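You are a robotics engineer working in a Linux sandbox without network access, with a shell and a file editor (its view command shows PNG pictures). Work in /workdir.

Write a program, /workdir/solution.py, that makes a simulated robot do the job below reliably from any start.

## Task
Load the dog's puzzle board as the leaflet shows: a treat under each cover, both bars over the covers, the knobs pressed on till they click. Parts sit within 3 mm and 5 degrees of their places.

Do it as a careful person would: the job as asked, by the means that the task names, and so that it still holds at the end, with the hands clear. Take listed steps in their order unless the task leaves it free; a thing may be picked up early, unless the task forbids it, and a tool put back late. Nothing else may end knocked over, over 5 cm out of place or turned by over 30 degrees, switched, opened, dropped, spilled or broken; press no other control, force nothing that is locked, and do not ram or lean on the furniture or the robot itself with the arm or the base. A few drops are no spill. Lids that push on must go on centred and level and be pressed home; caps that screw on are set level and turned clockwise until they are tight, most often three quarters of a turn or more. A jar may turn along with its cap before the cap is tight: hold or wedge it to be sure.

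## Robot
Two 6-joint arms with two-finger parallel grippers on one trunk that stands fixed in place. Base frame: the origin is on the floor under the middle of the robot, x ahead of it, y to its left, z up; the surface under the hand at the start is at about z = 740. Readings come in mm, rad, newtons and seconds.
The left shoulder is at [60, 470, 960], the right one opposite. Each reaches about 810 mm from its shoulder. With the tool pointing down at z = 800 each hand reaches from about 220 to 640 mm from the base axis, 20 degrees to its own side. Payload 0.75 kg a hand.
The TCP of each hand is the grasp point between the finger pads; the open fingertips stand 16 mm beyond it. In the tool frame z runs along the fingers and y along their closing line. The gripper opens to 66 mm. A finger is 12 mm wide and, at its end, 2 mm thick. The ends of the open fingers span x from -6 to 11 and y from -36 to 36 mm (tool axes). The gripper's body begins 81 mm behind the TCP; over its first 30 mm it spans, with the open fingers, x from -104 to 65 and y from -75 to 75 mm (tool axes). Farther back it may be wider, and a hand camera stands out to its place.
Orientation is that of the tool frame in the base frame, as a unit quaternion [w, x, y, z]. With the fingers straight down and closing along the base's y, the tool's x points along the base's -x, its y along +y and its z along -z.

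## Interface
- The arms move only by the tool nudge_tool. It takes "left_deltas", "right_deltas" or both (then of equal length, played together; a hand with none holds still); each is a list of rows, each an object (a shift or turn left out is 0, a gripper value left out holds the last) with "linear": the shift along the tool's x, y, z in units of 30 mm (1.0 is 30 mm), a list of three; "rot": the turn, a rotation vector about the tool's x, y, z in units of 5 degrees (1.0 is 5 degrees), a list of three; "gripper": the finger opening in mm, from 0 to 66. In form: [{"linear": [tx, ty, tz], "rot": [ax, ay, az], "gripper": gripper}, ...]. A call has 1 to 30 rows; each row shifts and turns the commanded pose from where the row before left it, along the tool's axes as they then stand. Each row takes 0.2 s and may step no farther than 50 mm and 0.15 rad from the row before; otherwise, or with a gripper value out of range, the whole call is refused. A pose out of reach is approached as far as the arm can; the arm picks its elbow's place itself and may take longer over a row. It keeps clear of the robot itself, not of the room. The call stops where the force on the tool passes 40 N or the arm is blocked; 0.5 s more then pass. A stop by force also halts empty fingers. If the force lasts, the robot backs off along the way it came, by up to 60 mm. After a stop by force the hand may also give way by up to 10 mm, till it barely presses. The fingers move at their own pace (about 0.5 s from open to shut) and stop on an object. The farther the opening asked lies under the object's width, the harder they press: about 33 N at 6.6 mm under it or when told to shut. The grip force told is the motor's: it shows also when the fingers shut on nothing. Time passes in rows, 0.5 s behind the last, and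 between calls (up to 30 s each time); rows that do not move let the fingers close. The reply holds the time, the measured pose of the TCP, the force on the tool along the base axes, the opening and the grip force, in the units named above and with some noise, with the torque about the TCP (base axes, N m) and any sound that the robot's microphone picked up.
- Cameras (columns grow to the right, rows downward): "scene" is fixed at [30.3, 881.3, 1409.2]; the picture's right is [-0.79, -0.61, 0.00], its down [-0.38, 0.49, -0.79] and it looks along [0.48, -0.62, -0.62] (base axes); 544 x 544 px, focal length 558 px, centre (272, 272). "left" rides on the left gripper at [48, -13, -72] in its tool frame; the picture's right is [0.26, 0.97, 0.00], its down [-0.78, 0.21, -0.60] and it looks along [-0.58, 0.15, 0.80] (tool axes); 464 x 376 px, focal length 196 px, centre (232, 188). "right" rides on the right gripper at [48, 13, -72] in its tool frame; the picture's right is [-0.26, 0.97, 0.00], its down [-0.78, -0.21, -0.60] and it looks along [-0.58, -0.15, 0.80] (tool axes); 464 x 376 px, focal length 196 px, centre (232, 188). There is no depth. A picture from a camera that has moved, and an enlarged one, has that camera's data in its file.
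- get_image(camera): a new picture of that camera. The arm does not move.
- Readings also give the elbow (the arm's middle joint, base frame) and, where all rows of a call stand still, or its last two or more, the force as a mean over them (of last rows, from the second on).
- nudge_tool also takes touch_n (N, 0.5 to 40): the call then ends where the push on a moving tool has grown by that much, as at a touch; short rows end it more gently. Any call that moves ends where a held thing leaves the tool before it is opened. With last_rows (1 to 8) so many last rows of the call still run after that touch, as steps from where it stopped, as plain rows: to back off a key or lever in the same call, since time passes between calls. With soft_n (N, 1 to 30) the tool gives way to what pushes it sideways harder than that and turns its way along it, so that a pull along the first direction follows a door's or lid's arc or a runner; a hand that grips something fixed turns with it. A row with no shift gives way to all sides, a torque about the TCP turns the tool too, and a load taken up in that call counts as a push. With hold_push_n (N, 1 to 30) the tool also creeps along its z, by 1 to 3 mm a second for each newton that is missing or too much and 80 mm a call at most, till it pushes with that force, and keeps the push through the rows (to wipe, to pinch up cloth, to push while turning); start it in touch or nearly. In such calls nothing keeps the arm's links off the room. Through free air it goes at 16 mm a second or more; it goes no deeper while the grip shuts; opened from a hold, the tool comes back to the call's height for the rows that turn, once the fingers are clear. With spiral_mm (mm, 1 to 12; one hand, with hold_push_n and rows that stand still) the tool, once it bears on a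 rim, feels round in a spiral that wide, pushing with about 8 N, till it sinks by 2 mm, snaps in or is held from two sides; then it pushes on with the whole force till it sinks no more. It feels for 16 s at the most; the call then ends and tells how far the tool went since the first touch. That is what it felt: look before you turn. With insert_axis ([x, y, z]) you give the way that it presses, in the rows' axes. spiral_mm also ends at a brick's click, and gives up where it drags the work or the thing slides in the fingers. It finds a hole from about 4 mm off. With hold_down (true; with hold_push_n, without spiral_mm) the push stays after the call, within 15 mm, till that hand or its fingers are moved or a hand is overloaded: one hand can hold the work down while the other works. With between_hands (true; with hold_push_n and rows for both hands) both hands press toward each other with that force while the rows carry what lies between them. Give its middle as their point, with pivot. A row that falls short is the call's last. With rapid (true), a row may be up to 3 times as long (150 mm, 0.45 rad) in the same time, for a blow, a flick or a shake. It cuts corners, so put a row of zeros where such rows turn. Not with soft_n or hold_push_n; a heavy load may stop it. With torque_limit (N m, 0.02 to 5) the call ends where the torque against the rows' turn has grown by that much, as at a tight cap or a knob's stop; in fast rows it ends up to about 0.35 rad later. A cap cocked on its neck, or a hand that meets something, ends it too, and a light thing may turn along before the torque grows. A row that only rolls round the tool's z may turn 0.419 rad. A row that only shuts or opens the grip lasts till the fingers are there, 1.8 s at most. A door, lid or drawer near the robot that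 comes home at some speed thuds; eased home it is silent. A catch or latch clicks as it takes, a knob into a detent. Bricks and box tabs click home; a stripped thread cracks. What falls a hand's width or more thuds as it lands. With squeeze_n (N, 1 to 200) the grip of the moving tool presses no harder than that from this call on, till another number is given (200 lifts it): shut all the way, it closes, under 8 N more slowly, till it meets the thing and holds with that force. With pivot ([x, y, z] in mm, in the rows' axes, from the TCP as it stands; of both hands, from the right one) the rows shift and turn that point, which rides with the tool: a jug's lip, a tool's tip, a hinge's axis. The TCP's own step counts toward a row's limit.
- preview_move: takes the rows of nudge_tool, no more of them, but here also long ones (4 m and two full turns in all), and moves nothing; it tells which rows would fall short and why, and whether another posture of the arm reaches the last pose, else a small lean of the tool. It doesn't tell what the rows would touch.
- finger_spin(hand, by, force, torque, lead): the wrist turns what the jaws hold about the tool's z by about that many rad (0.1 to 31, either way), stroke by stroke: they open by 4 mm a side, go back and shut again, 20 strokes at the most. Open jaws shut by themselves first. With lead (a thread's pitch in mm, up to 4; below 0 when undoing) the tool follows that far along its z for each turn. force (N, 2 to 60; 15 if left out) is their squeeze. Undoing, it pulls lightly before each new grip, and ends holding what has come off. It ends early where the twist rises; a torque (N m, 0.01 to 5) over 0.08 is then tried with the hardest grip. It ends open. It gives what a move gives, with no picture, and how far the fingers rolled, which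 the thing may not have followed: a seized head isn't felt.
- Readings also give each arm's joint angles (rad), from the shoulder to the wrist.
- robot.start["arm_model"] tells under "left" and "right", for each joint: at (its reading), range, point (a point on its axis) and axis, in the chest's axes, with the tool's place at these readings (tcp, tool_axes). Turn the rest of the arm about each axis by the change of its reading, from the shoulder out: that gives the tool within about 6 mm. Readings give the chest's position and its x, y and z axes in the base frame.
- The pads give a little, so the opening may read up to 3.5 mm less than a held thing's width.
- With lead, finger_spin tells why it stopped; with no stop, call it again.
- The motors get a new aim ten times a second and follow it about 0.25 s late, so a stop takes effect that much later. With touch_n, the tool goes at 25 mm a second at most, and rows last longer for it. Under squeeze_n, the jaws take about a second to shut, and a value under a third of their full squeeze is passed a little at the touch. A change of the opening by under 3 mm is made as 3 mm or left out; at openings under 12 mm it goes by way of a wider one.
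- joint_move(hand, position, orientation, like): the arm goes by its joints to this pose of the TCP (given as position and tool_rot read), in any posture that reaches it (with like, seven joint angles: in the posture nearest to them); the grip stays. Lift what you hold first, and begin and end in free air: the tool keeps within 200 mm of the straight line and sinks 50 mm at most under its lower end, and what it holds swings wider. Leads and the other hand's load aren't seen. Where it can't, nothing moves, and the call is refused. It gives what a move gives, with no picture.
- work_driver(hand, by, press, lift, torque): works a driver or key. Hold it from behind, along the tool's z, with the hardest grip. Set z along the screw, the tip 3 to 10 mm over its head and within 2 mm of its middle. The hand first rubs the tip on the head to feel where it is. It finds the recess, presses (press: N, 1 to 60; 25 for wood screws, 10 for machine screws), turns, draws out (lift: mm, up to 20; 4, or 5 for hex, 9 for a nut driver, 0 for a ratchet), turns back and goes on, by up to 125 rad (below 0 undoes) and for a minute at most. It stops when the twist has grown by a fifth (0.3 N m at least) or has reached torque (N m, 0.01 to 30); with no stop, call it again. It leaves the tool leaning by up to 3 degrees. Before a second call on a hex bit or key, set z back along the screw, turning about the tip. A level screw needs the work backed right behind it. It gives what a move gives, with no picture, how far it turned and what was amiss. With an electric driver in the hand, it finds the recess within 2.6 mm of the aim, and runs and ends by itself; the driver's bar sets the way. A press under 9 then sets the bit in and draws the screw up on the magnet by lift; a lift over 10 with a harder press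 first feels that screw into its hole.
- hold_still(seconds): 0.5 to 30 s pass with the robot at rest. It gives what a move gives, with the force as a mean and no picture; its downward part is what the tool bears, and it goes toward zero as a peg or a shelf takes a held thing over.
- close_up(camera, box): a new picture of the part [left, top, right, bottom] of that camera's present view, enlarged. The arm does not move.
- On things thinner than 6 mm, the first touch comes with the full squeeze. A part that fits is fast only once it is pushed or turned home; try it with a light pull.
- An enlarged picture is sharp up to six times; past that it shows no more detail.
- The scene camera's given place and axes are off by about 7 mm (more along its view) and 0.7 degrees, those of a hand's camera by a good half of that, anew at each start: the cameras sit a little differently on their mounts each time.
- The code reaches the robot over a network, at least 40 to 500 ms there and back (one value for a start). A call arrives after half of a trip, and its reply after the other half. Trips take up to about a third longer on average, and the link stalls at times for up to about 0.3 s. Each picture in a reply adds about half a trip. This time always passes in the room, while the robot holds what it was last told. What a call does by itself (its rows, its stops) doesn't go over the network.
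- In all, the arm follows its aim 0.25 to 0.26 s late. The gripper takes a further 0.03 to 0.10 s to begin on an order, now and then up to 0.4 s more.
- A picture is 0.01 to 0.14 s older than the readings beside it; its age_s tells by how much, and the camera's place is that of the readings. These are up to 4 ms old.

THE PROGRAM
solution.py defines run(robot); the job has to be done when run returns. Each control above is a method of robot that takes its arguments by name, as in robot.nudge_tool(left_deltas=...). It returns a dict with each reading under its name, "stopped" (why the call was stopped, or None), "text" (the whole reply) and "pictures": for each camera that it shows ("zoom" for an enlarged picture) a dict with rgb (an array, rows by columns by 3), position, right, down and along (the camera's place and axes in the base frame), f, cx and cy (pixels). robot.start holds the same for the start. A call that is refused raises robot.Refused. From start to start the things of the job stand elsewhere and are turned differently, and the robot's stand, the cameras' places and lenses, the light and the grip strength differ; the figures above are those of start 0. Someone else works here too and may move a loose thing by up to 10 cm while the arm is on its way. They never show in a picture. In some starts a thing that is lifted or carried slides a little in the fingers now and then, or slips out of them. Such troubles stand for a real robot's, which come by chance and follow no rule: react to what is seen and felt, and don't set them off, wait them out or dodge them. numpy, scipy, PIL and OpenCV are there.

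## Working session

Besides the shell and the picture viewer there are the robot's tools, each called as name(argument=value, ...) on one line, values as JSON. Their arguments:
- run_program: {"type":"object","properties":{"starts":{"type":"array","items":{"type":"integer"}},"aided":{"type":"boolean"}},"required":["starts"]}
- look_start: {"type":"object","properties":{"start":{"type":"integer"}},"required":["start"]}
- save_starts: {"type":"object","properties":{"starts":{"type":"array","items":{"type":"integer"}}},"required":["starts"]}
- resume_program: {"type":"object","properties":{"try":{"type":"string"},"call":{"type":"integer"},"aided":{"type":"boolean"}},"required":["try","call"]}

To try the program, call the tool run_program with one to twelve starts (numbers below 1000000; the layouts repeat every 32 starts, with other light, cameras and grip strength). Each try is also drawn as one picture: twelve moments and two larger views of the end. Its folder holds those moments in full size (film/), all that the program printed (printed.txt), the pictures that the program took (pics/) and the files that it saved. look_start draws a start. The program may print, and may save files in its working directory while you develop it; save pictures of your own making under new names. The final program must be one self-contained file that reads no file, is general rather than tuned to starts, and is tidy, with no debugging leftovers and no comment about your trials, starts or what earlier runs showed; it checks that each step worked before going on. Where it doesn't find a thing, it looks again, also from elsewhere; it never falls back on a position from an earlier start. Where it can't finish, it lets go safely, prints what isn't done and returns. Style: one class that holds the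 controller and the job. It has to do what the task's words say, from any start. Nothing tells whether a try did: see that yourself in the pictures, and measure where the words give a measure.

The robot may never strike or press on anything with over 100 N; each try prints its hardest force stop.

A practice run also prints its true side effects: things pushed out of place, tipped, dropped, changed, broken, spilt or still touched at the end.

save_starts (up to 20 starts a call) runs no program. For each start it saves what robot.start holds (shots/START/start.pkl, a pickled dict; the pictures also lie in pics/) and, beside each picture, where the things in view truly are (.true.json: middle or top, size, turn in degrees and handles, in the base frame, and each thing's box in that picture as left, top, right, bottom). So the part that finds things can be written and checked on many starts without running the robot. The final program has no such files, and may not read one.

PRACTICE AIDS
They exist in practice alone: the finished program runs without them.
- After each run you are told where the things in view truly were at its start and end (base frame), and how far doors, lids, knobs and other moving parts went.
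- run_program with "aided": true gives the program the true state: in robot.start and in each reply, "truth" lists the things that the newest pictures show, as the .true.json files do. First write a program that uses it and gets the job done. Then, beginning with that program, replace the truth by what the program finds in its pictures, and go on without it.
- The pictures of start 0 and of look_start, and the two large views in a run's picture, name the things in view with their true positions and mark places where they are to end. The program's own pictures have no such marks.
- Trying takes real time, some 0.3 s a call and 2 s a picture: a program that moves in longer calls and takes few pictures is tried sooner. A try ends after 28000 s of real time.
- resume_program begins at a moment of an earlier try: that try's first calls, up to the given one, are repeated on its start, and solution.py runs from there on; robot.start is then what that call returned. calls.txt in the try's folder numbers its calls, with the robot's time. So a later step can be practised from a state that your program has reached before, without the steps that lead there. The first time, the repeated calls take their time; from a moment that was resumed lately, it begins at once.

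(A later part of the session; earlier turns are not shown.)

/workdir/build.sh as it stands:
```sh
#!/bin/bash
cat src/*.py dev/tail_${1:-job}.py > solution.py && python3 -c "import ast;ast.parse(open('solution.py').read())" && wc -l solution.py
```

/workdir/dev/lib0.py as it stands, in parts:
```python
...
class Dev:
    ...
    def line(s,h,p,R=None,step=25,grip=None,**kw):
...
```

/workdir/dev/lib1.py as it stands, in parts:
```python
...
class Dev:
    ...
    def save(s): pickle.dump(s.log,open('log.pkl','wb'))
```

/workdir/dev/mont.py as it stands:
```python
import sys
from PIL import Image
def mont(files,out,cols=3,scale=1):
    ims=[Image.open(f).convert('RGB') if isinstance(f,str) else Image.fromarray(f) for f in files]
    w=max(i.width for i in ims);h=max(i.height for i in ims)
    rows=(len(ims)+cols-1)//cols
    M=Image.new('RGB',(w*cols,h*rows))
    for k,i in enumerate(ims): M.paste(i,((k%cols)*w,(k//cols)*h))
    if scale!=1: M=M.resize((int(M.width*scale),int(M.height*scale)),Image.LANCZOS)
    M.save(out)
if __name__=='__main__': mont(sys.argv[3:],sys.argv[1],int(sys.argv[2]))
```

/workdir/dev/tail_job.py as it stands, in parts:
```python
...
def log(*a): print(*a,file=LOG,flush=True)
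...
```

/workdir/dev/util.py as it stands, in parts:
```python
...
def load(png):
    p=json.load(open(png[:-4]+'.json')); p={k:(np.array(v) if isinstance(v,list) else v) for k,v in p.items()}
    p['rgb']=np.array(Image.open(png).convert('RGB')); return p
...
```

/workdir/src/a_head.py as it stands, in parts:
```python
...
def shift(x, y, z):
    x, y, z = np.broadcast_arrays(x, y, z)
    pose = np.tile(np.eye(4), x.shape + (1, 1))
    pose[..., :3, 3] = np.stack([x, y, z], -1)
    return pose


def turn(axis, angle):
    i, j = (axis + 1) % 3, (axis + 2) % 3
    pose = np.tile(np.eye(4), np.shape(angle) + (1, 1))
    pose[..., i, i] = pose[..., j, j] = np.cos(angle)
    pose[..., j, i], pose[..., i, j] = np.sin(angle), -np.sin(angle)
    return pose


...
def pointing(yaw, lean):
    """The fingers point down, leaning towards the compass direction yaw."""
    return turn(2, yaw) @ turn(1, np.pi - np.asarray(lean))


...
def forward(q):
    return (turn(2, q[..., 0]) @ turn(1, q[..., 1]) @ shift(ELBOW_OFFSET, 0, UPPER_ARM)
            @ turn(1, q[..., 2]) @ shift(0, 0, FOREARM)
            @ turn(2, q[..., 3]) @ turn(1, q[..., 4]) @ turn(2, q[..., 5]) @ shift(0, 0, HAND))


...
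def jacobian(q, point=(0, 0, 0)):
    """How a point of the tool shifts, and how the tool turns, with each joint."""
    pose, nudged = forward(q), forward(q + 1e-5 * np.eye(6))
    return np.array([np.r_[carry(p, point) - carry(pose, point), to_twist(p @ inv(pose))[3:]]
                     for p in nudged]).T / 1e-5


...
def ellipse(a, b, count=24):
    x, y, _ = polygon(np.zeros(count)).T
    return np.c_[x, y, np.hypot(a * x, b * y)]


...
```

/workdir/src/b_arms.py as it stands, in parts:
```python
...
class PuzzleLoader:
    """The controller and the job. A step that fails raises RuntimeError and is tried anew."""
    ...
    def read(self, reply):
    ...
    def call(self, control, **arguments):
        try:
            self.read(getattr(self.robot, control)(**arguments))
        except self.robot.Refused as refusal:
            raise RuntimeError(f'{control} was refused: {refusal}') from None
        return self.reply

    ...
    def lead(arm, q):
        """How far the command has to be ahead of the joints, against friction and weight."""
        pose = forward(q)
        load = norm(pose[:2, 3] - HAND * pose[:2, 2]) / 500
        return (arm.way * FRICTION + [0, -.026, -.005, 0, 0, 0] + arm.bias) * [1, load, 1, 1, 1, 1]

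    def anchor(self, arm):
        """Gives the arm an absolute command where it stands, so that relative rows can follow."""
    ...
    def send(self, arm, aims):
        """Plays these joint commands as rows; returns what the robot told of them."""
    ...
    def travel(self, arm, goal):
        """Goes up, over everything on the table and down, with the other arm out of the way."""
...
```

```bash
cd /workdir && cat > dev/j2.py <<'E'
import pickle,glob,numpy as np
np.set_printoptions(precision=1,suppress=True,linewidth=200,floatmode='fixed')
for f in sorted(glob.glob('runs/*/log.pkl')):
    L=pickle.load(open(f,'rb'))
    if isinstance(L,list) and isinstance(L[0],tuple) and len(L[0])==7:
        print(f); 
        for r in L[:50]:
            if r[2]>5: break
            print(r[2],f'{r[3]:.1f}','aim',(r[4]-L[0][4])*1e3,'q',(r[5]-L[0][5])*1e3,'e',(r[4]-r[5])*1e3,r[6])
        break
E
python3 dev/j2.py
```

```text
runs/013_start10/log.pkl
0 11.3 aim [0.0 0.0 0.0 0.0 0.0 0.0] q [0.0 0.0 0.0 0.0 0.0 0.0] e [  1.4 -11.4  -3.7   0.2  -7.1   1.5] [-7.7  2.3 -0.8]
0 12.6 aim [0.0 0.0 0.0 0.0 0.0 0.0] q [ 0.1  0.6 -1.5  0.0  0.1  0.0] e [  1.3 -12.0  -2.1   0.1  -7.2   1.5] [-6.7  1.4  0.2]
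0 13.9 aim [0.0 0.0 0.0 0.0 0.0 0.0] q [ 0.2  1.8 -3.4  0.1  0.6  0.0] e [  1.2 -13.2  -0.2   0.1  -7.7   1.5] [-5.9  1.3 -1.0]
0 15.7 aim [0.0 0.0 0.0 0.0 0.0 0.0] q [ 0.3  1.8 -3.8  0.1  0.3  0.0] e [  1.1 -13.2   0.1   0.1  -7.4   1.5] [-5.2  1.2 -0.5]
0 19.5 aim [0.0 0.0 0.0 0.0 0.0 0.0] q [ 0.4  3.3 -6.3  0.1  1.0  0.0] e [  1.0 -14.7   2.7   0.0  -8.0   1.5] [-3.5  0.9  0.0]
1 20.6 aim [ -1.2  28.3 -15.3  12.4   0.6  -4.0] q [ 0.9 21.9 -6.9 12.3 -6.4 -1.0] e [ -0.7  -5.0 -12.0   0.2  -0.1  -1.5] [-5.9  1.7 -0.3]
1 21.9 aim [ -1.2  28.3 -15.3  12.4   0.6  -4.0] q [  0.7  26.7 -12.0  12.2  -2.4  -1.0] e [-0.5 -9.8 -6.9  0.3 -4.1 -1.5] [-8.2  1.7 -0.1]
1 23.2 aim [ -1.2  28.3 -15.3  12.4   0.6  -4.0] q [  0.6  27.6 -14.1  12.2  -0.9  -1.0] e [ -0.4 -10.7  -4.9   0.3  -5.6  -1.5] [-6.7  3.0 -0.5]
1 25.0 aim [ -1.2  28.3 -15.3  12.4   0.6  -4.0] q [  0.6  28.2 -15.7  12.2  -0.8  -1.0] e [ -0.4 -11.3  -3.3   0.3  -5.7  -1.5] [-5.9  1.6 -0.3]
1 28.8 aim [ -1.2  28.3 -15.3  12.4   0.6  -4.0] q [  0.5  29.1 -17.7  12.2  -0.2  -1.0] e [ -0.3 -12.2  -1.3   0.3  -6.2  -1.5] [-4.0  2.2 -0.3]
2 29.8 aim [  6.3 -25.8   0.9 -13.4  16.5  -0.3] q [  2.2  17.8 -12.6  -4.6  13.0  -1.0] e [  5.6 -55.0   9.9  -8.7  -3.6   2.2] [ 6.5 -1.5 -0.6]
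2 31.1 aim [  6.3 -25.8   0.9 -13.4  16.5  -0.3] q [  2.3  16.8 -12.2  -4.5  14.3  -1.0] e [  5.4 -54.0   9.5  -8.7  -4.9   2.2] [ 6.5 -1.6 -0.2]
2 32.4 aim [  6.3 -25.8   0.9 -13.4  16.5  -0.3] q [  2.8  15.9 -11.0  -5.1  14.1  -1.0] e [  4.9 -53.1   8.3  -8.2  -4.6   2.2] [ 7.1 -2.3 -0.3]
2 34.2 aim [  6.3 -25.8   0.9 -13.4  16.5  -0.3] q [  2.9  14.8 -10.2  -5.0  14.3  -1.0] e [  4.9 -52.0   7.5  -8.2  -4.9   2.2] [ 6.4 -1.1 -1.1]
2 38.0 aim [  6.3 -25.8   0.9 -13.4  16.5  -0.3] q [  4.3   9.9  -1.2 -10.3  11.3   0.0] e [  3.5 -47.1  -1.5  -3.0  -1.9   1.2] [ 6.2 -1.6 -0.4]
3 39.0 aim [-5.6 12.1 -8.9 -1.5 -5.8 -4.6] q [-3.3  9.2 -1.9 -1.8 -5.0  0.0] e [ -0.9  -8.5 -10.7   0.4  -7.9  -3.1] [-5.7  2.4 -1.1]
3 40.3 aim [-5.6 12.1 -8.9 -1.5 -5.8 -4.6] q [-3.3  9.7 -3.4 -1.8 -6.7  0.0] e [-0.9 -9.0 -9.2  0.4 -6.1 -3.1] [-4.0  1.7 -0.7]
3 41.6 aim [-5.6 12.1 -8.9 -1.5 -5.8 -4.6] q [-3.4 10.2 -3.8 -1.8 -7.4  0.0] e [-0.8 -9.5 -8.8  0.5 -5.5 -3.1] [-3.5  1.1 -0.3]
3 43.4 aim [-5.6 12.1 -8.9 -1.5 -5.8 -4.6] q [-3.5 10.3 -4.1 -1.8 -7.8  0.0] e [-0.7 -9.6 -8.5  0.5 -5.1 -3.1] [-3.2  0.2 -0.1]
3 47.2 aim [-5.6 12.1 -8.9 -1.5 -5.8 -4.6] q [-3.8 11.6 -5.8 -1.9 -7.6  0.0] e [ -0.4 -10.9  -6.8   0.6  -5.3  -3.1] [-2.3 -0.1  0.0]
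4 48.2 aim [ -8.6 -40.5   9.0  -6.3   6.8  13.9] q [-6.1  0.5  1.5 -2.0  0.2  9.0] e [ -1.1 -52.4   3.8  -4.1  -0.5   6.4] [ 5.1 -2.0 -0.6]
4 49.5 aim [ -8.6 -40.5   9.0  -6.3   6.8  13.9] q [-5.9 -1.4  2.0 -2.0  2.7 11.0] e [ -1.3 -50.5   3.3  -4.2  -2.9   4.4] [ 6.1 -2.1 -0.6]
4 50.8 aim [ -8.6 -40.5   9.0  -6.3   6.8  13.9] q [-6.3 -1.9  2.0 -1.7  2.9 11.0] e [ -0.9 -50.0   3.3  -4.4  -3.1   4.4] [ 4.8 -1.8 -1.9]
4 52.6 aim [ -8.6 -40.5   9.0  -6.3   6.8  13.9] q [-6.7 -3.1  3.3 -1.9  2.3 11.0] e [ -0.5 -48.8   2.1  -4.3  -2.5   4.4] [ 5.2 -1.5 -0.5]
4 56.4 aim [ -8.6 -40.5   9.0  -6.3   6.8  13.9] q [-7.2 -5.1  3.5 -2.1  2.5 11.0] e [ -0.0 -46.9   1.9  -4.1  -2.7   4.4] [ 3.9 -1.5 -0.1]
5 57.4 aim [ 9.6  5.7  0.6 -6.4 -4.8 13.5] q [ 8.6  1.3  3.3 -4.8 -6.4 18.0] e [ 2.4 -7.0 -6.3 -1.5 -5.5 -3.0] [-4.6  1.5  0.2]
5 58.7 aim [ 9.6  5.7  0.6 -6.4 -4.8 13.5] q [ 9.0  4.5  1.9 -4.7 -6.4 18.0] e [  2.0 -10.1  -5.0  -1.6  -5.6  -3.0] [-4.0  1.1  0.6]
5 60.0 aim [ 9.6  5.7  0.6 -6.4 -4.8 13.5] q [ 9.1  4.8  1.5 -4.6 -6.4 18.0] e [  1.9 -10.4  -4.6  -1.7  -5.6  -3.0] [-3.6  1.2  0.4]
5 61.8 aim [ 9.6  5.7  0.6 -6.4 -4.8 13.5] q [ 9.2  5.3  0.8 -4.6 -6.4 18.0] e [  1.8 -11.0  -3.8  -1.7  -5.5  -3.0] [-3.3  1.5  0.6]
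5 65.6 aim [ 9.6  5.7  0.6 -6.4 -4.8 13.5] q [ 9.7  6.4  0.0 -5.1 -6.7 18.0] e [  1.3 -12.0  -3.1  -1.2  -5.3  -3.0] [-3.1  0.7 -0.4]
```

```bash
cd /workdir && cat > dev/tail_ramp.py <<'E'


import pickle
def run(robot):
    d=PuzzleLoader(robot); out=[]
    for arm in d.arms: d.anchor(arm)
    arm=d.arms[0]
    def rec(tag): out.append((tag,d.reply['t'],arm.aim.copy(),arm.q.copy(),np.array(d.reply['left_joint angles'])[[0,1,3,4,5,6]]*arm.signs,arm.force,np.array(d.reply['left_ft_torque'])))
    goal=arm.shoulder@turn(2,arm.signs[0]*.6)@shift(520,0,-60)@pointing(0,.1)
    d.travel(arm,goal); rec('start'); open('reply.txt','w').write(d.reply['text']+'\n'+str(list(d.reply)))
    for k in range(14): d.call('hold_still',seconds=.5); rec('hold')
    for k in range(10): d.send(arm,[arm.aim]); rec('zero')
    for j,step,n in ((4,2,14),(5,2,14),(3,2,14),(2,3,14),(1,5,16),(0,1.5,12)):
        for sign in (-1,1):
            for k in range(n):
                d.send(arm,[arm.aim+np.eye(6)[j]*sign*step*1e-3]); rec(f'j{j}')
    pickle.dump(out,open('log.pkl','wb'))
E
./build.sh ramp
```

```text
1247 solution.py
```

run_program(starts=[7])

```text
start 7: the program ran to its end; ended at 197 s after 196 calls; force stops 0; side effects: none; picture: runs/017_start7/film.png
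truly, at the start (base frame, mm): puzzle board middle [465.0, -26.0, 775.0], turned 0.0 degrees; dog treat middle [607.0, -399.0, 752.0], turned -109.0 degrees; dog treat middle [586.0, -442.0, 752.0], turned -128.0 degrees; dog treat middle [650.0, -420.0, 752.0], turned -112.0 degrees; dog treat middle [629.0, -463.0, 752.0], turned -101.0 degrees; dog treat middle [693.0, -441.0, 752.0], turned -121.0 degrees; dog treat middle [672.0, -484.0, 752.0], turned -106.0 degrees; round cover middle [454.0, 149.0, 759.0], turned -130.0 degrees; square cover middle [553.0, 445.0, 759.0], turned 101.0 degrees; triangle cover middle [690.0, 241.0, 759.0], turned 176.0 degrees; hexagon cover middle [318.0, 206.0, 759.0], turned -17.0 degrees; oval cover middle [604.0, 190.0, 759.0], turned -98.0 degrees; pentagon cover middle [420.0, 416.0, 759.0], turned 161.0 degrees; lock bar middle [494.0, -192.0, 747.0], turned -179.0 degrees; lock bar middle [427.0, -309.0, 747.0], turned -176.0 degrees; lock knob middle [509.0, 304.0, 753.0], turned -66.0 degrees
truly, at the end (base frame, mm): puzzle board middle [465.0, -26.0, 775.0], turned 0.0 degrees; dog treat middle [607.0, -399.0, 752.0], turned -109.0 degrees; dog treat middle [586.0, -442.0, 752.0], turned -128.0 degrees; dog treat middle [650.0, -420.0, 752.0], turned -112.0 degrees; dog treat middle [629.0, -463.0, 752.0], turned -101.0 degrees; dog treat middle [693.0, -441.0, 752.0], turned -121.0 degrees; dog treat middle [672.0, -484.0, 752.0], turned -106.0 degrees; round cover middle [454.0, 149.0, 759.0], turned -130.0 degrees; square cover middle [553.0, 445.0, 759.0], turned 101.0 degrees; triangle cover middle [690.0, 241.0, 759.0], turned 176.0 degrees; hexagon cover middle [318.0, 206.0, 759.0], turned -17.0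 degrees; oval cover middle [604.0, 190.0, 759.0], turned -98.0 degrees; pentagon cover middle [420.0, 416.0, 759.0], turned 161.0 degrees; lock bar middle [494.0, -192.0, 747.0], turned -179.0 degrees; lock bar middle [427.0, -309.0, 747.0], turned -176.0 degrees; lock knob middle [509.0, 304.0, 753.0], turned -66.0 degrees
```

```bash
cd /workdir && cat runs/017_start7/reply.txt; cat > dev/j3.py <<'E'
import pickle,sys,numpy as np
from PIL import Image,ImageDraw
L=pickle.load(open(sys.argv[1]+'/log.pkl','rb'))
W,H=1500,170; im=Image.new('RGB',(W,H*6),'white'); D=ImageDraw.Draw(im); n=len(L)
for j in range(6):
    a=np.array([r[2][j]-L[0][2][j] for r in L])*1e3; q=np.array([r[3][j]-L[0][3][j] for r in L])*1e3
    lo,hi=min(a.min(),q.min())-3,max(a.max(),q.max())+3; Y=lambda v:H*j+H-(v-lo)/(hi-lo)*H
    for g in np.arange(np.ceil(lo/5)*5,hi,5): D.line([0,Y(g),W,Y(g)],fill=(225,225,225))
    D.line([0,H*j,W,H*j],fill='black'); D.text((2,H*j+2),f'joint {j} grid 5 mrad',fill='black')
    for v,c in ((a,'red'),(q,'blue')):
        P=[(i*W/n,Y(x)) for i,x in enumerate(v)]; D.line(P,fill=c)
        for x,y in P: D.ellipse([x-1.5,y-1.5,x+1.5,y+1.5],fill=c)
im.save('tmp/a.png')
E
python3 dev/j3.py runs/017_start7
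```

```text
t: 9.7
left_position: [488.0, 178.7, 899.2]
left_tool_rot: [0.046, 0.295, 0.954, -0.013]
left_wrist_force: [-4.7, 3.5, -1.0]
left_mean force: [-4.62, 3.41, -0.48]
left_ft_torque: [0.07, 0.06, 0.02]
left_finger_gap: 65.9
left_finger_force: 0.1
left_joint angles: [0.599, 0.564, 0.0, 1.29, -0.002, 1.192, 0.0]
left_elbow: [234.0, 351.0, 1182.1]
right_position: [341.0, -541.5, 961.4]
right_tool_rot: [0.001, 0.124, 0.992, 0.0]
right_wrist_force: [3.5, -0.5, 1.1]
right_mean force: [3.42, -0.42, 0.17]
right_ft_torque: [0.02, 0.09, 0.01]
right_finger_gap: 65.9
right_finger_force: 0.0
right_joint angles: [-0.248, -0.168, 0.0, 2.094, -0.002, 1.213, 0.0]
right_elbow: [68.0, -472.1, 1266.0]
left joints allow a turn about the tool's z of: [2.967, -2.967]
chest position: [-0.0, 0.1, 960.0]
chest axes: [[1.0, 0.0, 0.0], [0.0, 1.0, 0.0], [0.0, 0.0, 1.0]]
['stopped', 'text', 't', 'left_position', 'left_tool_rot', 'left_wrist_force', 'left_mean force', 'left_ft_torque', 'left_finger_gap', 'left_finger_force', 'left_joint angles', 'left_elbow', 'right_position', 'right_tool_rot', 'right_wrist_force', 'right_mean force', 'right_ft_torque', 'right_finger_gap', 'right_finger_force', 'right_joint angles', 'right_elbow', "left joints allow a turn about the tool's z of", 'chest position', 'chest axes', 'pictures']
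```

View /workdir/tmp/a.png

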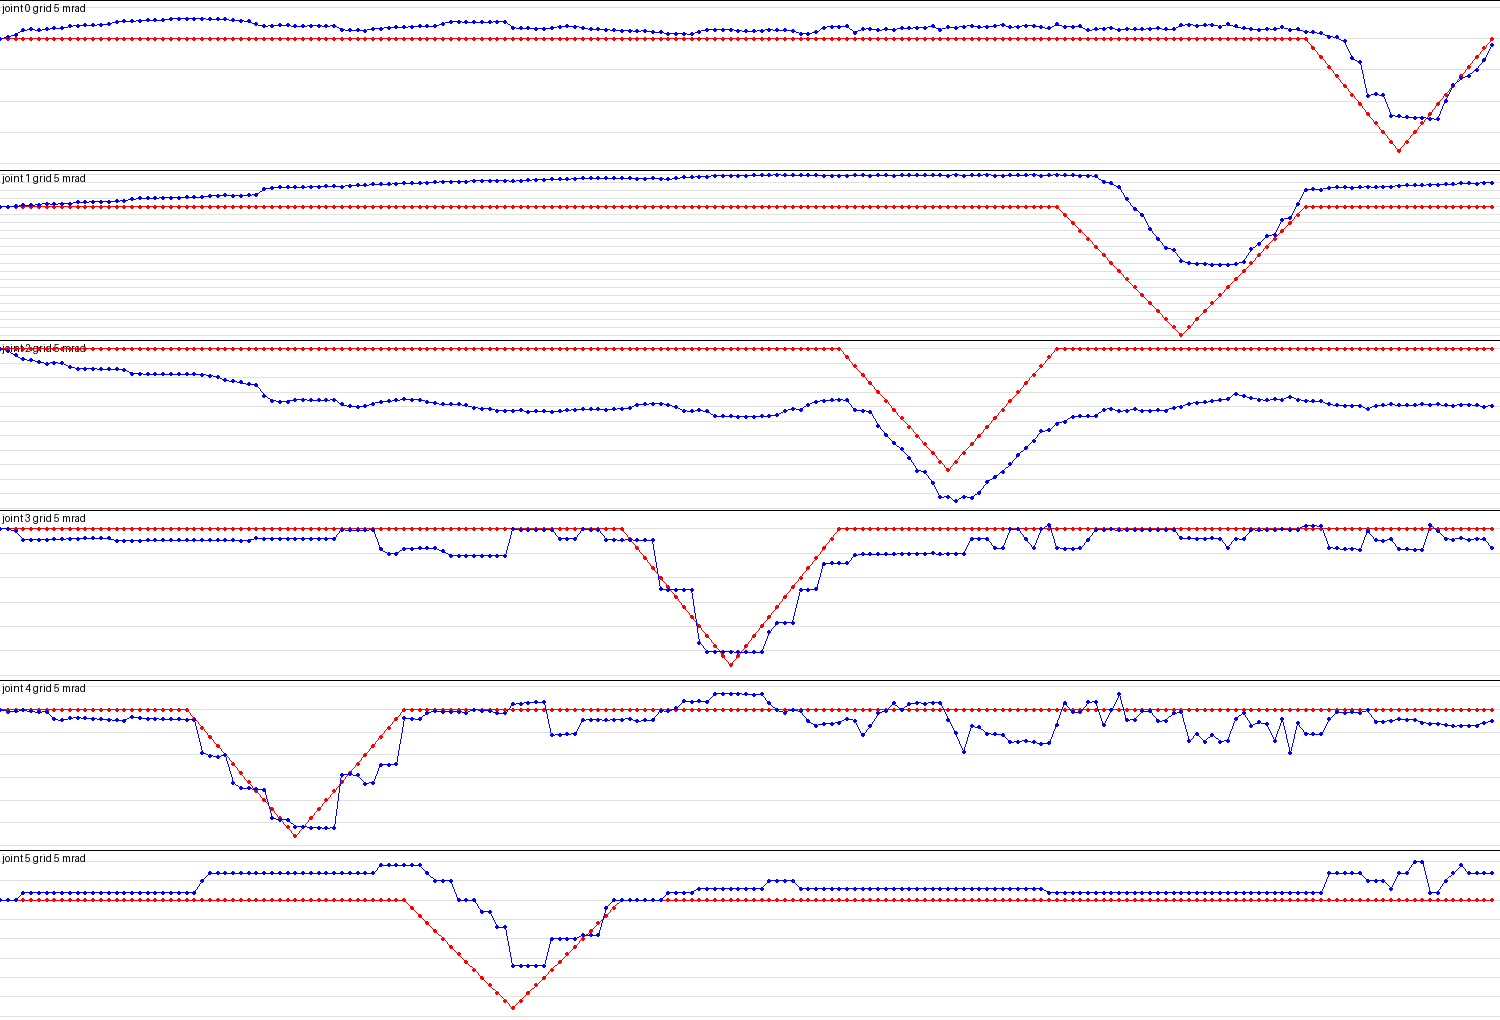

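```bash
cd /workdir && cat > dev/j4.py <<'E'
exec(open('dev/replay.py').read())
np.set_printoptions(precision=1,suppress=True,linewidth=200,floatmode='fixed')
L=pickle.load(open('runs/017_start7/log.pkl','rb')); S=shift(60,470,960)
for i,(a,b) in enumerate(zip(L,L[1:]),1):
    if not 22<i<112: continue
    P=S@forward(b[2]); x,y,z,w=Rotation.from_matrix(P[:3,:3]).as_quat()
    tau=jacobian(b[3]).T@np.r_[b[5],b[6]*1e3]/1e3
    dq=(b[3]-a[3])*1e3
    print(i,b[0],P[:3,3],np.array([w,x,y,z])*1e3,'dq',dq.round().astype(int),'tau',(tau*100).round().astype(int),'*'*int(abs(dq[3:]).max()>3))
E
python3 dev/j4.py
```

```text
23 zero [494.2 174.9 906.4] [ 58.5 295.7 953.3 -17.9] dq [0 0 0 0 0 0] tau [-15 -18   4  -3  10  -1] 
24 zero [494.2 174.9 906.4] [ 58.5 295.7 953.3 -17.9] dq [0 0 0 0 0 0] tau [ 26 -32   8   7  23   0] 
25 j4 [494.5 174.7 906.5] [ 59.5 295.7 953.3 -18.2] dq [0 0 0 0 0 0] tau [11 13 57 -4 44 -4] 
26 j4 [494.8 174.4 906.5] [ 60.5 295.6 953.2 -18.5] dq [ 0  0  0  0 -7  3] tau [-22  18  16  -8  13  -4] *
27 j4 [495.2 174.2 906.6] [ 61.4 295.6 953.1 -18.7] dq [ 0  1  0  0 -1  2] tau [ 4 -2 45  4 39  0] 
28 j4 [495.5 174.0 906.6] [ 62.4 295.6 953.1 -19.0] dq [0 0 0 0 0 0] tau [ 23  36 155  12 107   2] 
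29 j4 [495.8 173.8 906.7] [ 63.3 295.6 953.0 -19.3] dq [ 0  0 -1  0  0  0] tau [ 17  36 178   5 121  -4] 
30 j4 [496.1 173.5 906.7] [ 64.3 295.6 953.0 -19.6] dq [ 0  0  0  0 -6  0] tau [ 21 -38  43   0  57  -4] *
31 j4 [496.5 173.3 906.8] [ 65.2 295.5 952.9 -19.9] dq [ 0  0  0  0 -1  0] tau [ 16  59 131   9  86   3] 
32 j4 [496.8 173.1 906.8] [ 66.2 295.5 952.8 -20.2] dq [ 0  0 -1  0  0  0] tau [-5 47 96  0 63  1] 
33 j4 [497.1 172.9 906.9] [ 67.1 295.5 952.8 -20.5] dq [0 0 0 1 0 0] tau [ 20  13 138   6 106  -5] 
34 j4 [497.4 172.7 906.9] [ 68.1 295.5 952.7 -20.8] dq [ 0  4 -4  0  0  0] tau [ -3  56 198  -2 130   0] 
35 j4 [497.8 172.4 907.0] [ 69.0 295.5 952.6 -21.1] dq [ 0  1 -2  0 -6  0] tau [ 16 -21 -45   8 -21  -1] *
36 j4 [498.1 172.2 907.0] [ 70.0 295.4 952.6 -21.4] dq [0 0 0 0 0 0] tau [-8 23 69  0 48  0] 
37 j4 [498.4 172.0 907.1] [ 71.0 295.4 952.5 -21.7] dq [0 0 0 0 0 0] tau [-5 15 55 -2 40 -3] 
38 j4 [498.8 171.8 907.2] [ 71.9 295.4 952.4 -21.9] dq [ 0  0  1  0 -2  0] tau [14  4 37  8 28  0] 
39 j4 [498.4 172.0 907.1] [ 71.0 295.4 952.5 -21.7] dq [0 0 0 0 0 0] tau [-1 28 97  1 67  0] 
40 j4 [498.1 172.2 907.0] [ 70.0 295.4 952.6 -21.4] dq [0 0 0 0 0 0] tau [-33 -18  37 -13  39  -4] 
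41 j4 [497.8 172.4 907.0] [ 69.0 295.5 952.6 -21.1] dq [0 0 0 0 0 0] tau [-27  19  56 -12  38  -4] 
42 j4 [497.4 172.7 906.9] [ 68.1 295.5 952.7 -20.8] dq [0 0 0 0 0 0] tau [  7 -53 -70   1 -26  -2] 
43 j4 [497.1 172.9 906.9] [ 67.1 295.5 952.8 -20.5] dq [0 0 0 0 0 0] tau [ -1 -63 -64  -1 -19   0] 
44 j4 [496.8 173.1 906.8] [ 66.2 295.5 952.8 -20.2] dq [-1  0 -1  2 12  0] tau [ 12  32 160   2 109  -1] *
45 j4 [496.5 173.3 906.8] [ 65.2 295.5 952.9 -19.9] dq [ 0  1 -1  0  0  0] tau [-2 12 52  0 37  1] 
46 j4 [496.1 173.5 906.7] [ 64.3 295.6 953.0 -19.6] dq [0 0 0 0 0 0] tau [50  2 46 13 37 -1] 
47 j4 [495.8 173.8 906.7] [ 63.3 295.6 953.0 -19.3] dq [ 0  0  0  0 -2  0] tau [ 18   4 -49   4 -33   1] 
48 j4 [495.5 174.0 906.6] [ 62.4 295.6 953.1 -19.0] dq [0 1 1 0 0 0] tau [   0  -71 -123   -3  -63   -4] 
49 j4 [495.2 174.2 906.6] [ 61.4 295.6 953.1 -18.7] dq [ 0  0  1 -4  4  2] tau [-20  46  41  -3   9   4] *
50 j4 [494.8 174.4 906.5] [ 60.5 295.6 953.2 -18.5] dq [ 0  0  0 -1  0  0] tau [-3 31 76  4 40  2] 
51 j4 [494.5 174.7 906.5] [ 59.5 295.7 953.3 -18.2] dq [0 0 0 0 0 0] tau [  1 -42 -80   3 -47   3] 
52 j4 [494.2 174.9 906.4] [ 58.5 295.7 953.3 -17.9] dq [ 0  0  0  1 10  0] tau [  9 -21  65  -3  54  -3] *
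53 j5 [494.2 174.9 906.4] [ 58.5 294.7 953.6 -17.9] dq [0 0 0 0 0 0] tau [-12  23  75  -9  48  -4] 
54 j5 [494.2 174.9 906.4] [ 58.5 293.8 953.9 -18.0] dq [0 0 0 0 0 0] tau [50 48 74 19 34  0] 
55 j5 [494.2 174.9 906.4] [ 58.5 292.8 954.2 -18.0] dq [ 0  0 -1  0  1 -2] tau [-2 10 75  5 54  2] 
56 j5 [494.2 174.9 906.4] [ 58.5 291.9 954.5 -18.1] dq [ 0  0  0  0  0 -2] tau [23 53 92 14 48  6] 
57 j5 [494.2 174.9 906.4] [ 58.5 290.9 954.8 -18.2] dq [ 0  0  0 -1  0  0] tau [-16   0  44   0  31   5] 
58 j5 [494.2 174.9 906.4] [ 58.4 290.0 955.1 -18.2] dq [ 0  0  0 -1  0  0] tau [-22  52 101  -8  57  -1] 
59 j5 [494.2 174.9 906.4] [ 58.4 289.0 955.4 -18.3] dq [ 0  0  0  0  0 -5] tau [-6 59 89  3 41  3] *
60 j5 [494.2 174.9 906.4] [ 58.4 288.0 955.7 -18.3] dq [0 0 0 0 0 0] tau [-24  38  77  -5  40   3] 
61 j5 [494.2 174.9 906.4] [ 58.4 287.1 955.9 -18.4] dq [ 0  1 -1  0  1  0] tau [-8 22 68 -3 43  1] 
62 j5 [494.2 174.9 906.4] [ 58.4 286.1 956.2 -18.5] dq [ 0  0  0  0  0 -3] tau [-1  1 43  6 31  4] 
63 j5 [494.2 174.9 906.4] [ 58.3 285.2 956.5 -18.5] dq [0 0 0 0 0 0] tau [-31 -29  26  -5  31   4] 
64 j5 [494.2 174.9 906.4] [ 58.3 284.2 956.8 -18.6] dq [ 0  0 -1  0 -1 -4] tau [16 -8 50 11 39  1] *
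65 j5 [494.2 174.9 906.4] [ 58.3 283.3 957.1 -18.6] dq [0 0 0 0 0 0] tau [-13 -11  -1  -2   7   7] 
66 j5 [494.2 174.9 906.4] [ 58.3 282.3 957.4 -18.7] dq [ -1   0   0   5   2 -10] tau [-13  15  54  -2  28   3] *
67 j5 [494.2 174.9 906.4] [ 58.3 283.3 957.1 -18.6] dq [0 0 0 0 0 0] tau [  1 -17   8  -4   6  -3] 
68 j5 [494.2 174.9 906.4] [ 58.3 284.2 956.8 -18.6] dq [ 0  1 -1  0  0  0] tau [-5 12 35 -2 19 -1] 
69 j5 [494.2 174.9 906.4] [ 58.3 285.2 956.5 -18.5] dq [0 0 0 0 0 0] tau [ 6 -5 36 -1 24  0] 
70 j5 [494.2 174.9 906.4] [ 58.4 286.1 956.2 -18.5] dq [0 0 0 0 0 0] tau [-28 -37 -17 -17  -2  -4] 
71 j5 [494.2 174.9 906.4] [ 58.4 287.1 955.9 -18.4] dq [ 0  0  0  0 -7  7] tau [  5 -27 -57  -1 -31   0] *
72 j5 [494.2 174.9 906.4] [ 58.4 288.0 955.7 -18.3] dq [ 0  0  0 -2  0  0] tau [ -2 -28 -22   0  -9   1] 
73 j5 [494.2 174.9 906.4] [ 58.4 289.0 955.4 -18.3] dq [0 0 0 0 0 0] tau [  1 -29 -16   0  -2   0] 
74 j5 [494.2 174.9 906.4] [ 58.4 290.0 955.1 -18.2] dq [0 0 0 0 0 0] tau [ 26   7  -7  17 -13   5] 
75 j5 [494.2 174.9 906.4] [ 58.5 290.9 954.8 -18.2] dq [0 0 0 2 3 1] tau [56  0 45 12 31 -6] *
76 j5 [494.2 174.9 906.4] [ 58.5 291.9 954.5 -18.1] dq [0 0 0 0 0 0] tau [24 36 67  6 33  0] 
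77 j5 [494.2 174.9 906.4] [ 58.5 292.8 954.2 -18.0] dq [0 0 0 0 0 0] tau [14 -5 50 -1 37 -2] 
78 j5 [494.2 174.9 906.4] [ 58.5 293.8 953.9 -18.0] dq [ 0  0  0 -2  0  7] tau [  7 -32 -14   5  -2   0] *
79 j5 [494.2 174.9 906.4] [ 58.5 294.7 953.6 -17.9] dq [0 0 0 0 0 2] tau [23 17 12 12 -1  2] 
80 j5 [494.2 174.9 906.4] [ 58.5 295.7 953.3 -17.9] dq [0 0 0 0 0 0] tau [40 -2 -6 17 -8  1] 
81 j3 [494.0 174.6 906.4] [ 58.3 295.4 953.4 -18.8] dq [0 0 0 0 0 0] tau [ 61 -31 -85  23 -53  -2] 
82 j3 [493.8 174.3 906.4] [ 58.0 295.1 953.5 -19.7] dq [ 0  0  1  0 -1  0] tau [  2  -5 -19  -3 -14  -5] 
83 j3 [493.5 174.0 906.4] [ 57.7 294.8 953.6 -20.6] dq [0 0 0 0 0 0] tau [ 17 -10   2   9   1  -1] 
84 j3 [493.3 173.7 906.4] [ 57.4 294.5 953.7 -21.5] dq [0 0 0 0 0 0] tau [-18 -32 -23  -5  -8   2] 
85 j3 [493.1 173.3 906.4] [ 57.2 294.2 953.8 -22.4] dq [  0   0   0 -10   2   0] tau [-3 21 94  3 59  3] *
86 j3 [492.9 173.0 906.4] [ 56.9 293.9 953.9 -23.3] dq [0 0 0 0 0 2] tau [-41  94  83 -14  24   0] 
87 j3 [492.7 172.7 906.4] [ 56.6 293.6 954.0 -24.2] dq [ 0  1 -1  0  1  0] tau [41 13 49 14 31 -2] 
88 j3 [492.5 172.4 906.4] [ 56.3 293.3 954.0 -25.1] dq [ 0  1 -1  0  2  0] tau [-32  13  47  -7  30   3] 
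89 j3 [492.3 172.1 906.4] [ 56.0 293.0 954.1 -26.0] dq [0 0 0 0 0 0] tau [-7 19 64 -1 36  0] 
90 j3 [492.1 171.8 906.4] [ 55.8 292.7 954.2 -26.9] dq [  0   0   0 -11   0   1] tau [  1 115 149   6  66   2] *
91 j3 [491.9 171.5 906.4] [ 55.5 292.3 954.3 -27.9] dq [ 0  0  0 -2  0  0] tau [ -3  41 131  -1  82  -3] 
92 j3 [491.7 171.2 906.5] [ 55.2 292.0 954.4 -28.8] dq [ 0  1 -2  0  2  0] tau [ 9 -7 15  6 14 -1] 
93 j3 [491.5 170.9 906.5] [ 54.9 291.7 954.5 -29.7] dq [0 0 0 0 0 0] tau [-1 -7 38  1 35 -2] 
94 j3 [491.3 170.6 906.5] [ 54.7 291.4 954.5 -30.6] dq [0 0 0 0 0 0] tau [-21  31  74  -5  47   2] 
95 j3 [491.5 170.9 906.5] [ 54.9 291.7 954.5 -29.7] dq [0 0 0 0 0 0] tau [15 37 41  8 17  0] 
96 j3 [491.7 171.2 906.5] [ 55.2 292.0 954.4 -28.8] dq [0 0 0 0 0 0] tau [-26   2  44 -10  35   1] 
97 j3 [491.9 171.5 906.4] [ 55.5 292.3 954.3 -27.9] dq [0 0 0 0 0 0] tau [ 8 -7  3  6  6  2] 
98 j3 [492.1 171.8 906.4] [ 55.8 292.7 954.2 -26.9] dq [0 0 0 0 0 0] tau [ 21 -53 -18   7   9  -1] 
99 j3 [492.3 172.1 906.4] [ 56.0 293.0 954.1 -26.0] dq [ 0  0  0  4 -2  2] tau [ -38  -76 -109  -21  -48   -1] *
100 j3 [492.5 172.4 906.4] [ 56.3 293.3 954.0 -25.1] dq [ 0  0  1  2 -2  0] tau [  21  -77 -109    5  -49    1] 
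101 j3 [492.7 172.7 906.4] [ 56.6 293.6 954.0 -24.2] dq [0 0 1 0 0 0] tau [-34 -73 -78 -14 -24   2] 
102 j3 [492.9 173.0 906.4] [ 56.9 293.9 953.9 -23.3] dq [0 0 1 0 1 0] tau [   9  -89 -105   -2  -39   -1] 
103 j3 [493.1 173.3 906.4] [ 57.2 294.2 953.8 -22.4] dq [ 0  0  0  7  0 -2] tau [ 26  -6 -13   7  -3  -1] *
104 j3 [493.3 173.7 906.4] [ 57.4 294.5 953.7 -21.5] dq [ 0  0  2  0 -2  0] tau [-14 -42 -84  -6 -42   0] 
105 j3 [493.5 174.0 906.4] [ 57.7 294.8 953.6 -20.6] dq [ 0  0  1  0 -1  0] tau [-19 -14 -43  -7 -28   1] 
106 j3 [493.8 174.3 906.4] [ 58.0 295.1 953.5 -19.7] dq [1 0 0 5 0 0] tau [ -9 -27 -58  -4 -35   0] *
107 j3 [494.0 174.6 906.4] [ 58.3 295.4 953.4 -18.8] dq [0 0 0 0 0 0] tau [-10  -3 -39  -6 -33  -1] 
108 j3 [494.2 174.9 906.4] [ 58.5 295.7 953.3 -17.9] dq [0 0 0 0 0 0] tau [-21 -22 -52  -8 -33   2] 
109 j2 [494.8 174.4 907.3] [ 60.0 295.7 953.2 -18.3] dq [0 0 0 0 1 0] tau [ 20 -13  49   4  40   0] 
110 j2 [495.5 174.0 908.3] [ 61.4 295.6 953.1 -18.7] dq [-1  0 -3  2 -1  0] tau [14 -2 -5 -1  3 -2] 
111 j2 [496.2 173.5 909.2] [ 62.8 295.6 953.1 -19.2] dq [ 1  0  0  0 -3  0] tau [ 4 50 85  1 42 -2] *
```

```bash
cd /workdir && cat > dev/tail_ramp.py <<'E'


import pickle
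def run(robot):
    d=PuzzleLoader(robot); out=[]; rng=np.random.default_rng(0)
    for arm in d.arms: d.anchor(arm)
    arm=d.arms[0]
    def rec(tag): out.append((tag,d.reply['t'],arm.aim.copy(),arm.q.copy()))
    goal=arm.shoulder@turn(2,arm.signs[0]*.6)@shift(520,0,-60)@pointing(0,.1)
    d.travel(arm,goal); arm.way[:]=0; base=arm.q+d.lead(arm,arm.q); d.send(arm,[base]); rec('start')
    T=[base+np.r_[0,0,0,s*rng.uniform(8,20,3)]*1e-3 for s in (1,-1,1,-1)]
    for name in ('one','slow','tail','dither'):
        for k in range(6):
            for t in T:
                a=arm.aim; s=np.sign(t-a)*[0,0,0,1,1,1]
                d.send(arm,{'one':[t],'slow':list(np.linspace(a,t,9)[1:]),'tail':[t,t,t,t],
                   'dither':[t+s*m*1e-3 for m in (10,10,-8,-8,6,6,-4,-4,2,2,0)]}[name]); rec(name)
    pickle.dump(out,open('log.pkl','wb'))
E
./build.sh ramp; cat > dev/j5.py <<'E'
import pickle,sys,numpy as np
np.set_printoptions(precision=0,suppress=True,linewidth=200,floatmode='fixed')
L=pickle.load(open(sys.argv[1]+'/log.pkl','rb'))
for name in dict.fromkeys(r[0] for r in L[1:]):
    R=[r for r in L if r[0]==name]; E=np.array([r[3]-r[2] for r in R]).reshape(-1,4,6)*1e3
    print(name)
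    for j in (3,4,5): print('  j',j,*[E[:,t,j] for t in range(4)])
    print('  sd',np.round(E.std(0).mean(0),1).tolist())
E
```

```text
1248 solution.py
```

run_program(starts=[7])

```text
start 7: the program ran to its end; ended at 199 s after 101 calls; force stops 0; side effects: none; picture: runs/018_start7/film.png
truly, at the start (base frame, mm): puzzle board middle [465.0, -26.0, 775.0], turned 0.0 degrees; dog treat middle [607.0, -399.0, 752.0], turned -109.0 degrees; dog treat middle [586.0, -442.0, 752.0], turned -128.0 degrees; dog treat middle [650.0, -420.0, 752.0], turned -112.0 degrees; dog treat middle [629.0, -463.0, 752.0], turned -101.0 degrees; dog treat middle [693.0, -441.0, 752.0], turned -121.0 degrees; dog treat middle [672.0, -484.0, 752.0], turned -106.0 degrees; round cover middle [454.0, 149.0, 759.0], turned -130.0 degrees; square cover middle [553.0, 445.0, 759.0], turned 101.0 degrees; triangle cover middle [690.0, 241.0, 759.0], turned 176.0 degrees; hexagon cover middle [318.0, 206.0, 759.0], turned -17.0 degrees; oval cover middle [604.0, 190.0, 759.0], turned -98.0 degrees; pentagon cover middle [420.0, 416.0, 759.0], turned 161.0 degrees; lock bar middle [494.0, -192.0, 747.0], turned -179.0 degrees; lock bar middle [427.0, -309.0, 747.0], turned -176.0 degrees; lock knob middle [509.0, 304.0, 753.0], turned -66.0 degrees
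truly, at the end (base frame, mm): puzzle board middle [465.0, -26.0, 775.0], turned 0.0 degrees; dog treat middle [607.0, -399.0, 752.0], turned -109.0 degrees; dog treat middle [586.0, -442.0, 752.0], turned -128.0 degrees; dog treat middle [650.0, -420.0, 752.0], turned -112.0 degrees; dog treat middle [629.0, -463.0, 752.0], turned -101.0 degrees; dog treat middle [693.0, -441.0, 752.0], turned -121.0 degrees; dog treat middle [672.0, -484.0, 752.0], turned -106.0 degrees; round cover middle [454.0, 149.0, 759.0], turned -130.0 degrees; square cover middle [553.0, 445.0, 759.0], turned 101.0 degrees; triangle cover middle [690.0, 241.0, 759.0], turned 176.0 degrees; hexagon cover middle [318.0, 206.0, 759.0], turned -17.0 degrees; oval cover middle [604.0, 190.0, 759.0], turned -98.0 degrees; pentagon cover middle [420.0, 416.0, 759.0], turned 161.0 degrees; lock bar middle [494.0, -192.0, 747.0], turned -179.0 degrees; lock bar middle [427.0, -309.0, 747.0], turned -176.0 degrees; lock knob middle [509.0, 304.0, 753.0], turned -66.0 degrees
```

```bash
cd /workdir && python3 dev/j5.py runs/018_start7
```

```text
one
  j 3 [-4. -2. -7. -4. -6. -6.] [ 5. -1.  3.  1.  6.  3.] [-5. -3. -8. -8. -5. -3.] [0. 0. 3. 2. 7. 5.]
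  j 4 [ -5.  -4. -10.  -7.   1.   4.] [11.  5.  0.  8.  5.  8.] [  2.  -3. -10.  -2.  -3.  -2.] [ 5. -0.  1.  8.  7. 10.]
  j 5 [-5. -5. -1. -6. -5. -3.] [ 6. 11. 10.  4.  4.  6.] [ 0.  0.  0.  0. -2. -4.] [9. 9. 7. 5. 7. 5.]
  sd [0.2, 0.5, 2.7, 2.1, 3.8, 1.9]
slow
  j 3 [ -7.  -6.  -7.  -6. -11.  -6.] [ 1.  5.  1. -1. -1. -1.] [-8. -6. -6. -6. -7. -8.] [ 5.  3.  3. -0. -4. -2.]
  j 4 [ 0. -3.  2. -2. -4. -1.] [7. 7. 6. 3. 5. 0.] [ 3.  0. -6.  1. -4. -5.] [3. 5. 3. 1. 0. 5.]
  j 5 [ 1. -3.  1. -1. -3. -1.] [ 4.  6.  6.  6.  6. -1.] [ 3.  0.  0. -4. -4.  2.] [ 2.  5. -0.  2.  5.  4.]
  sd [0.6, 0.3, 1.4, 2.0, 2.3, 2.2]
tail
  j 3 [ -9.  -8. -13. -12. -12. -10.] [-4. -2. -6. -6. -6. -4.] [ -6.  -6.  -9.  -8. -10.  -9.] [-7. -2. -2. -4. -4. -4.]
  j 4 [ 2.  2. -1.  0. -0. -5.] [3. 3. 5. 4. 3. 7.] [-0.  0.  2. -5.  1.  7.] [ 7.  7.  9. -2. 10. 10.]
  j 5 [-1.  2.  4.  4. -3. -5.] [8. 4. 6. 6. 8. 8.] [ 2. -4. -2. -4.  0.  0.] [11.  2.  4.  4.  5.  7.]
  sd [0.3, 0.5, 2.7, 1.6, 2.8, 2.5]
dither
  j 3 [-7. -4. -9. -7. -7. -6.] [-6. -6. -6. -8. -2. -2.] [-7. -6. -5. -5. -8. -4.] [-9. -5. -7. -5. -5. -5.]
  j 4 [ 2. -1.  6.  2.  4.  2.] [ 3.  3.  4.  7.  1. -0.] [ 9.  2.  0. -1.  3.  0.] [-2.  5.  1.  5.  7. -2.]
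  j 5 [-1. -1. -1. -1. -1. -1.] [-1.  6.  4.  1. -6. -1.] [ 3.  3.  0.  0.  0. -4.] [ 5.  5.  4.  4.  2. -0.]
  sd [0.3, 0.5, 1.9, 1.7, 2.8, 2.0]
```

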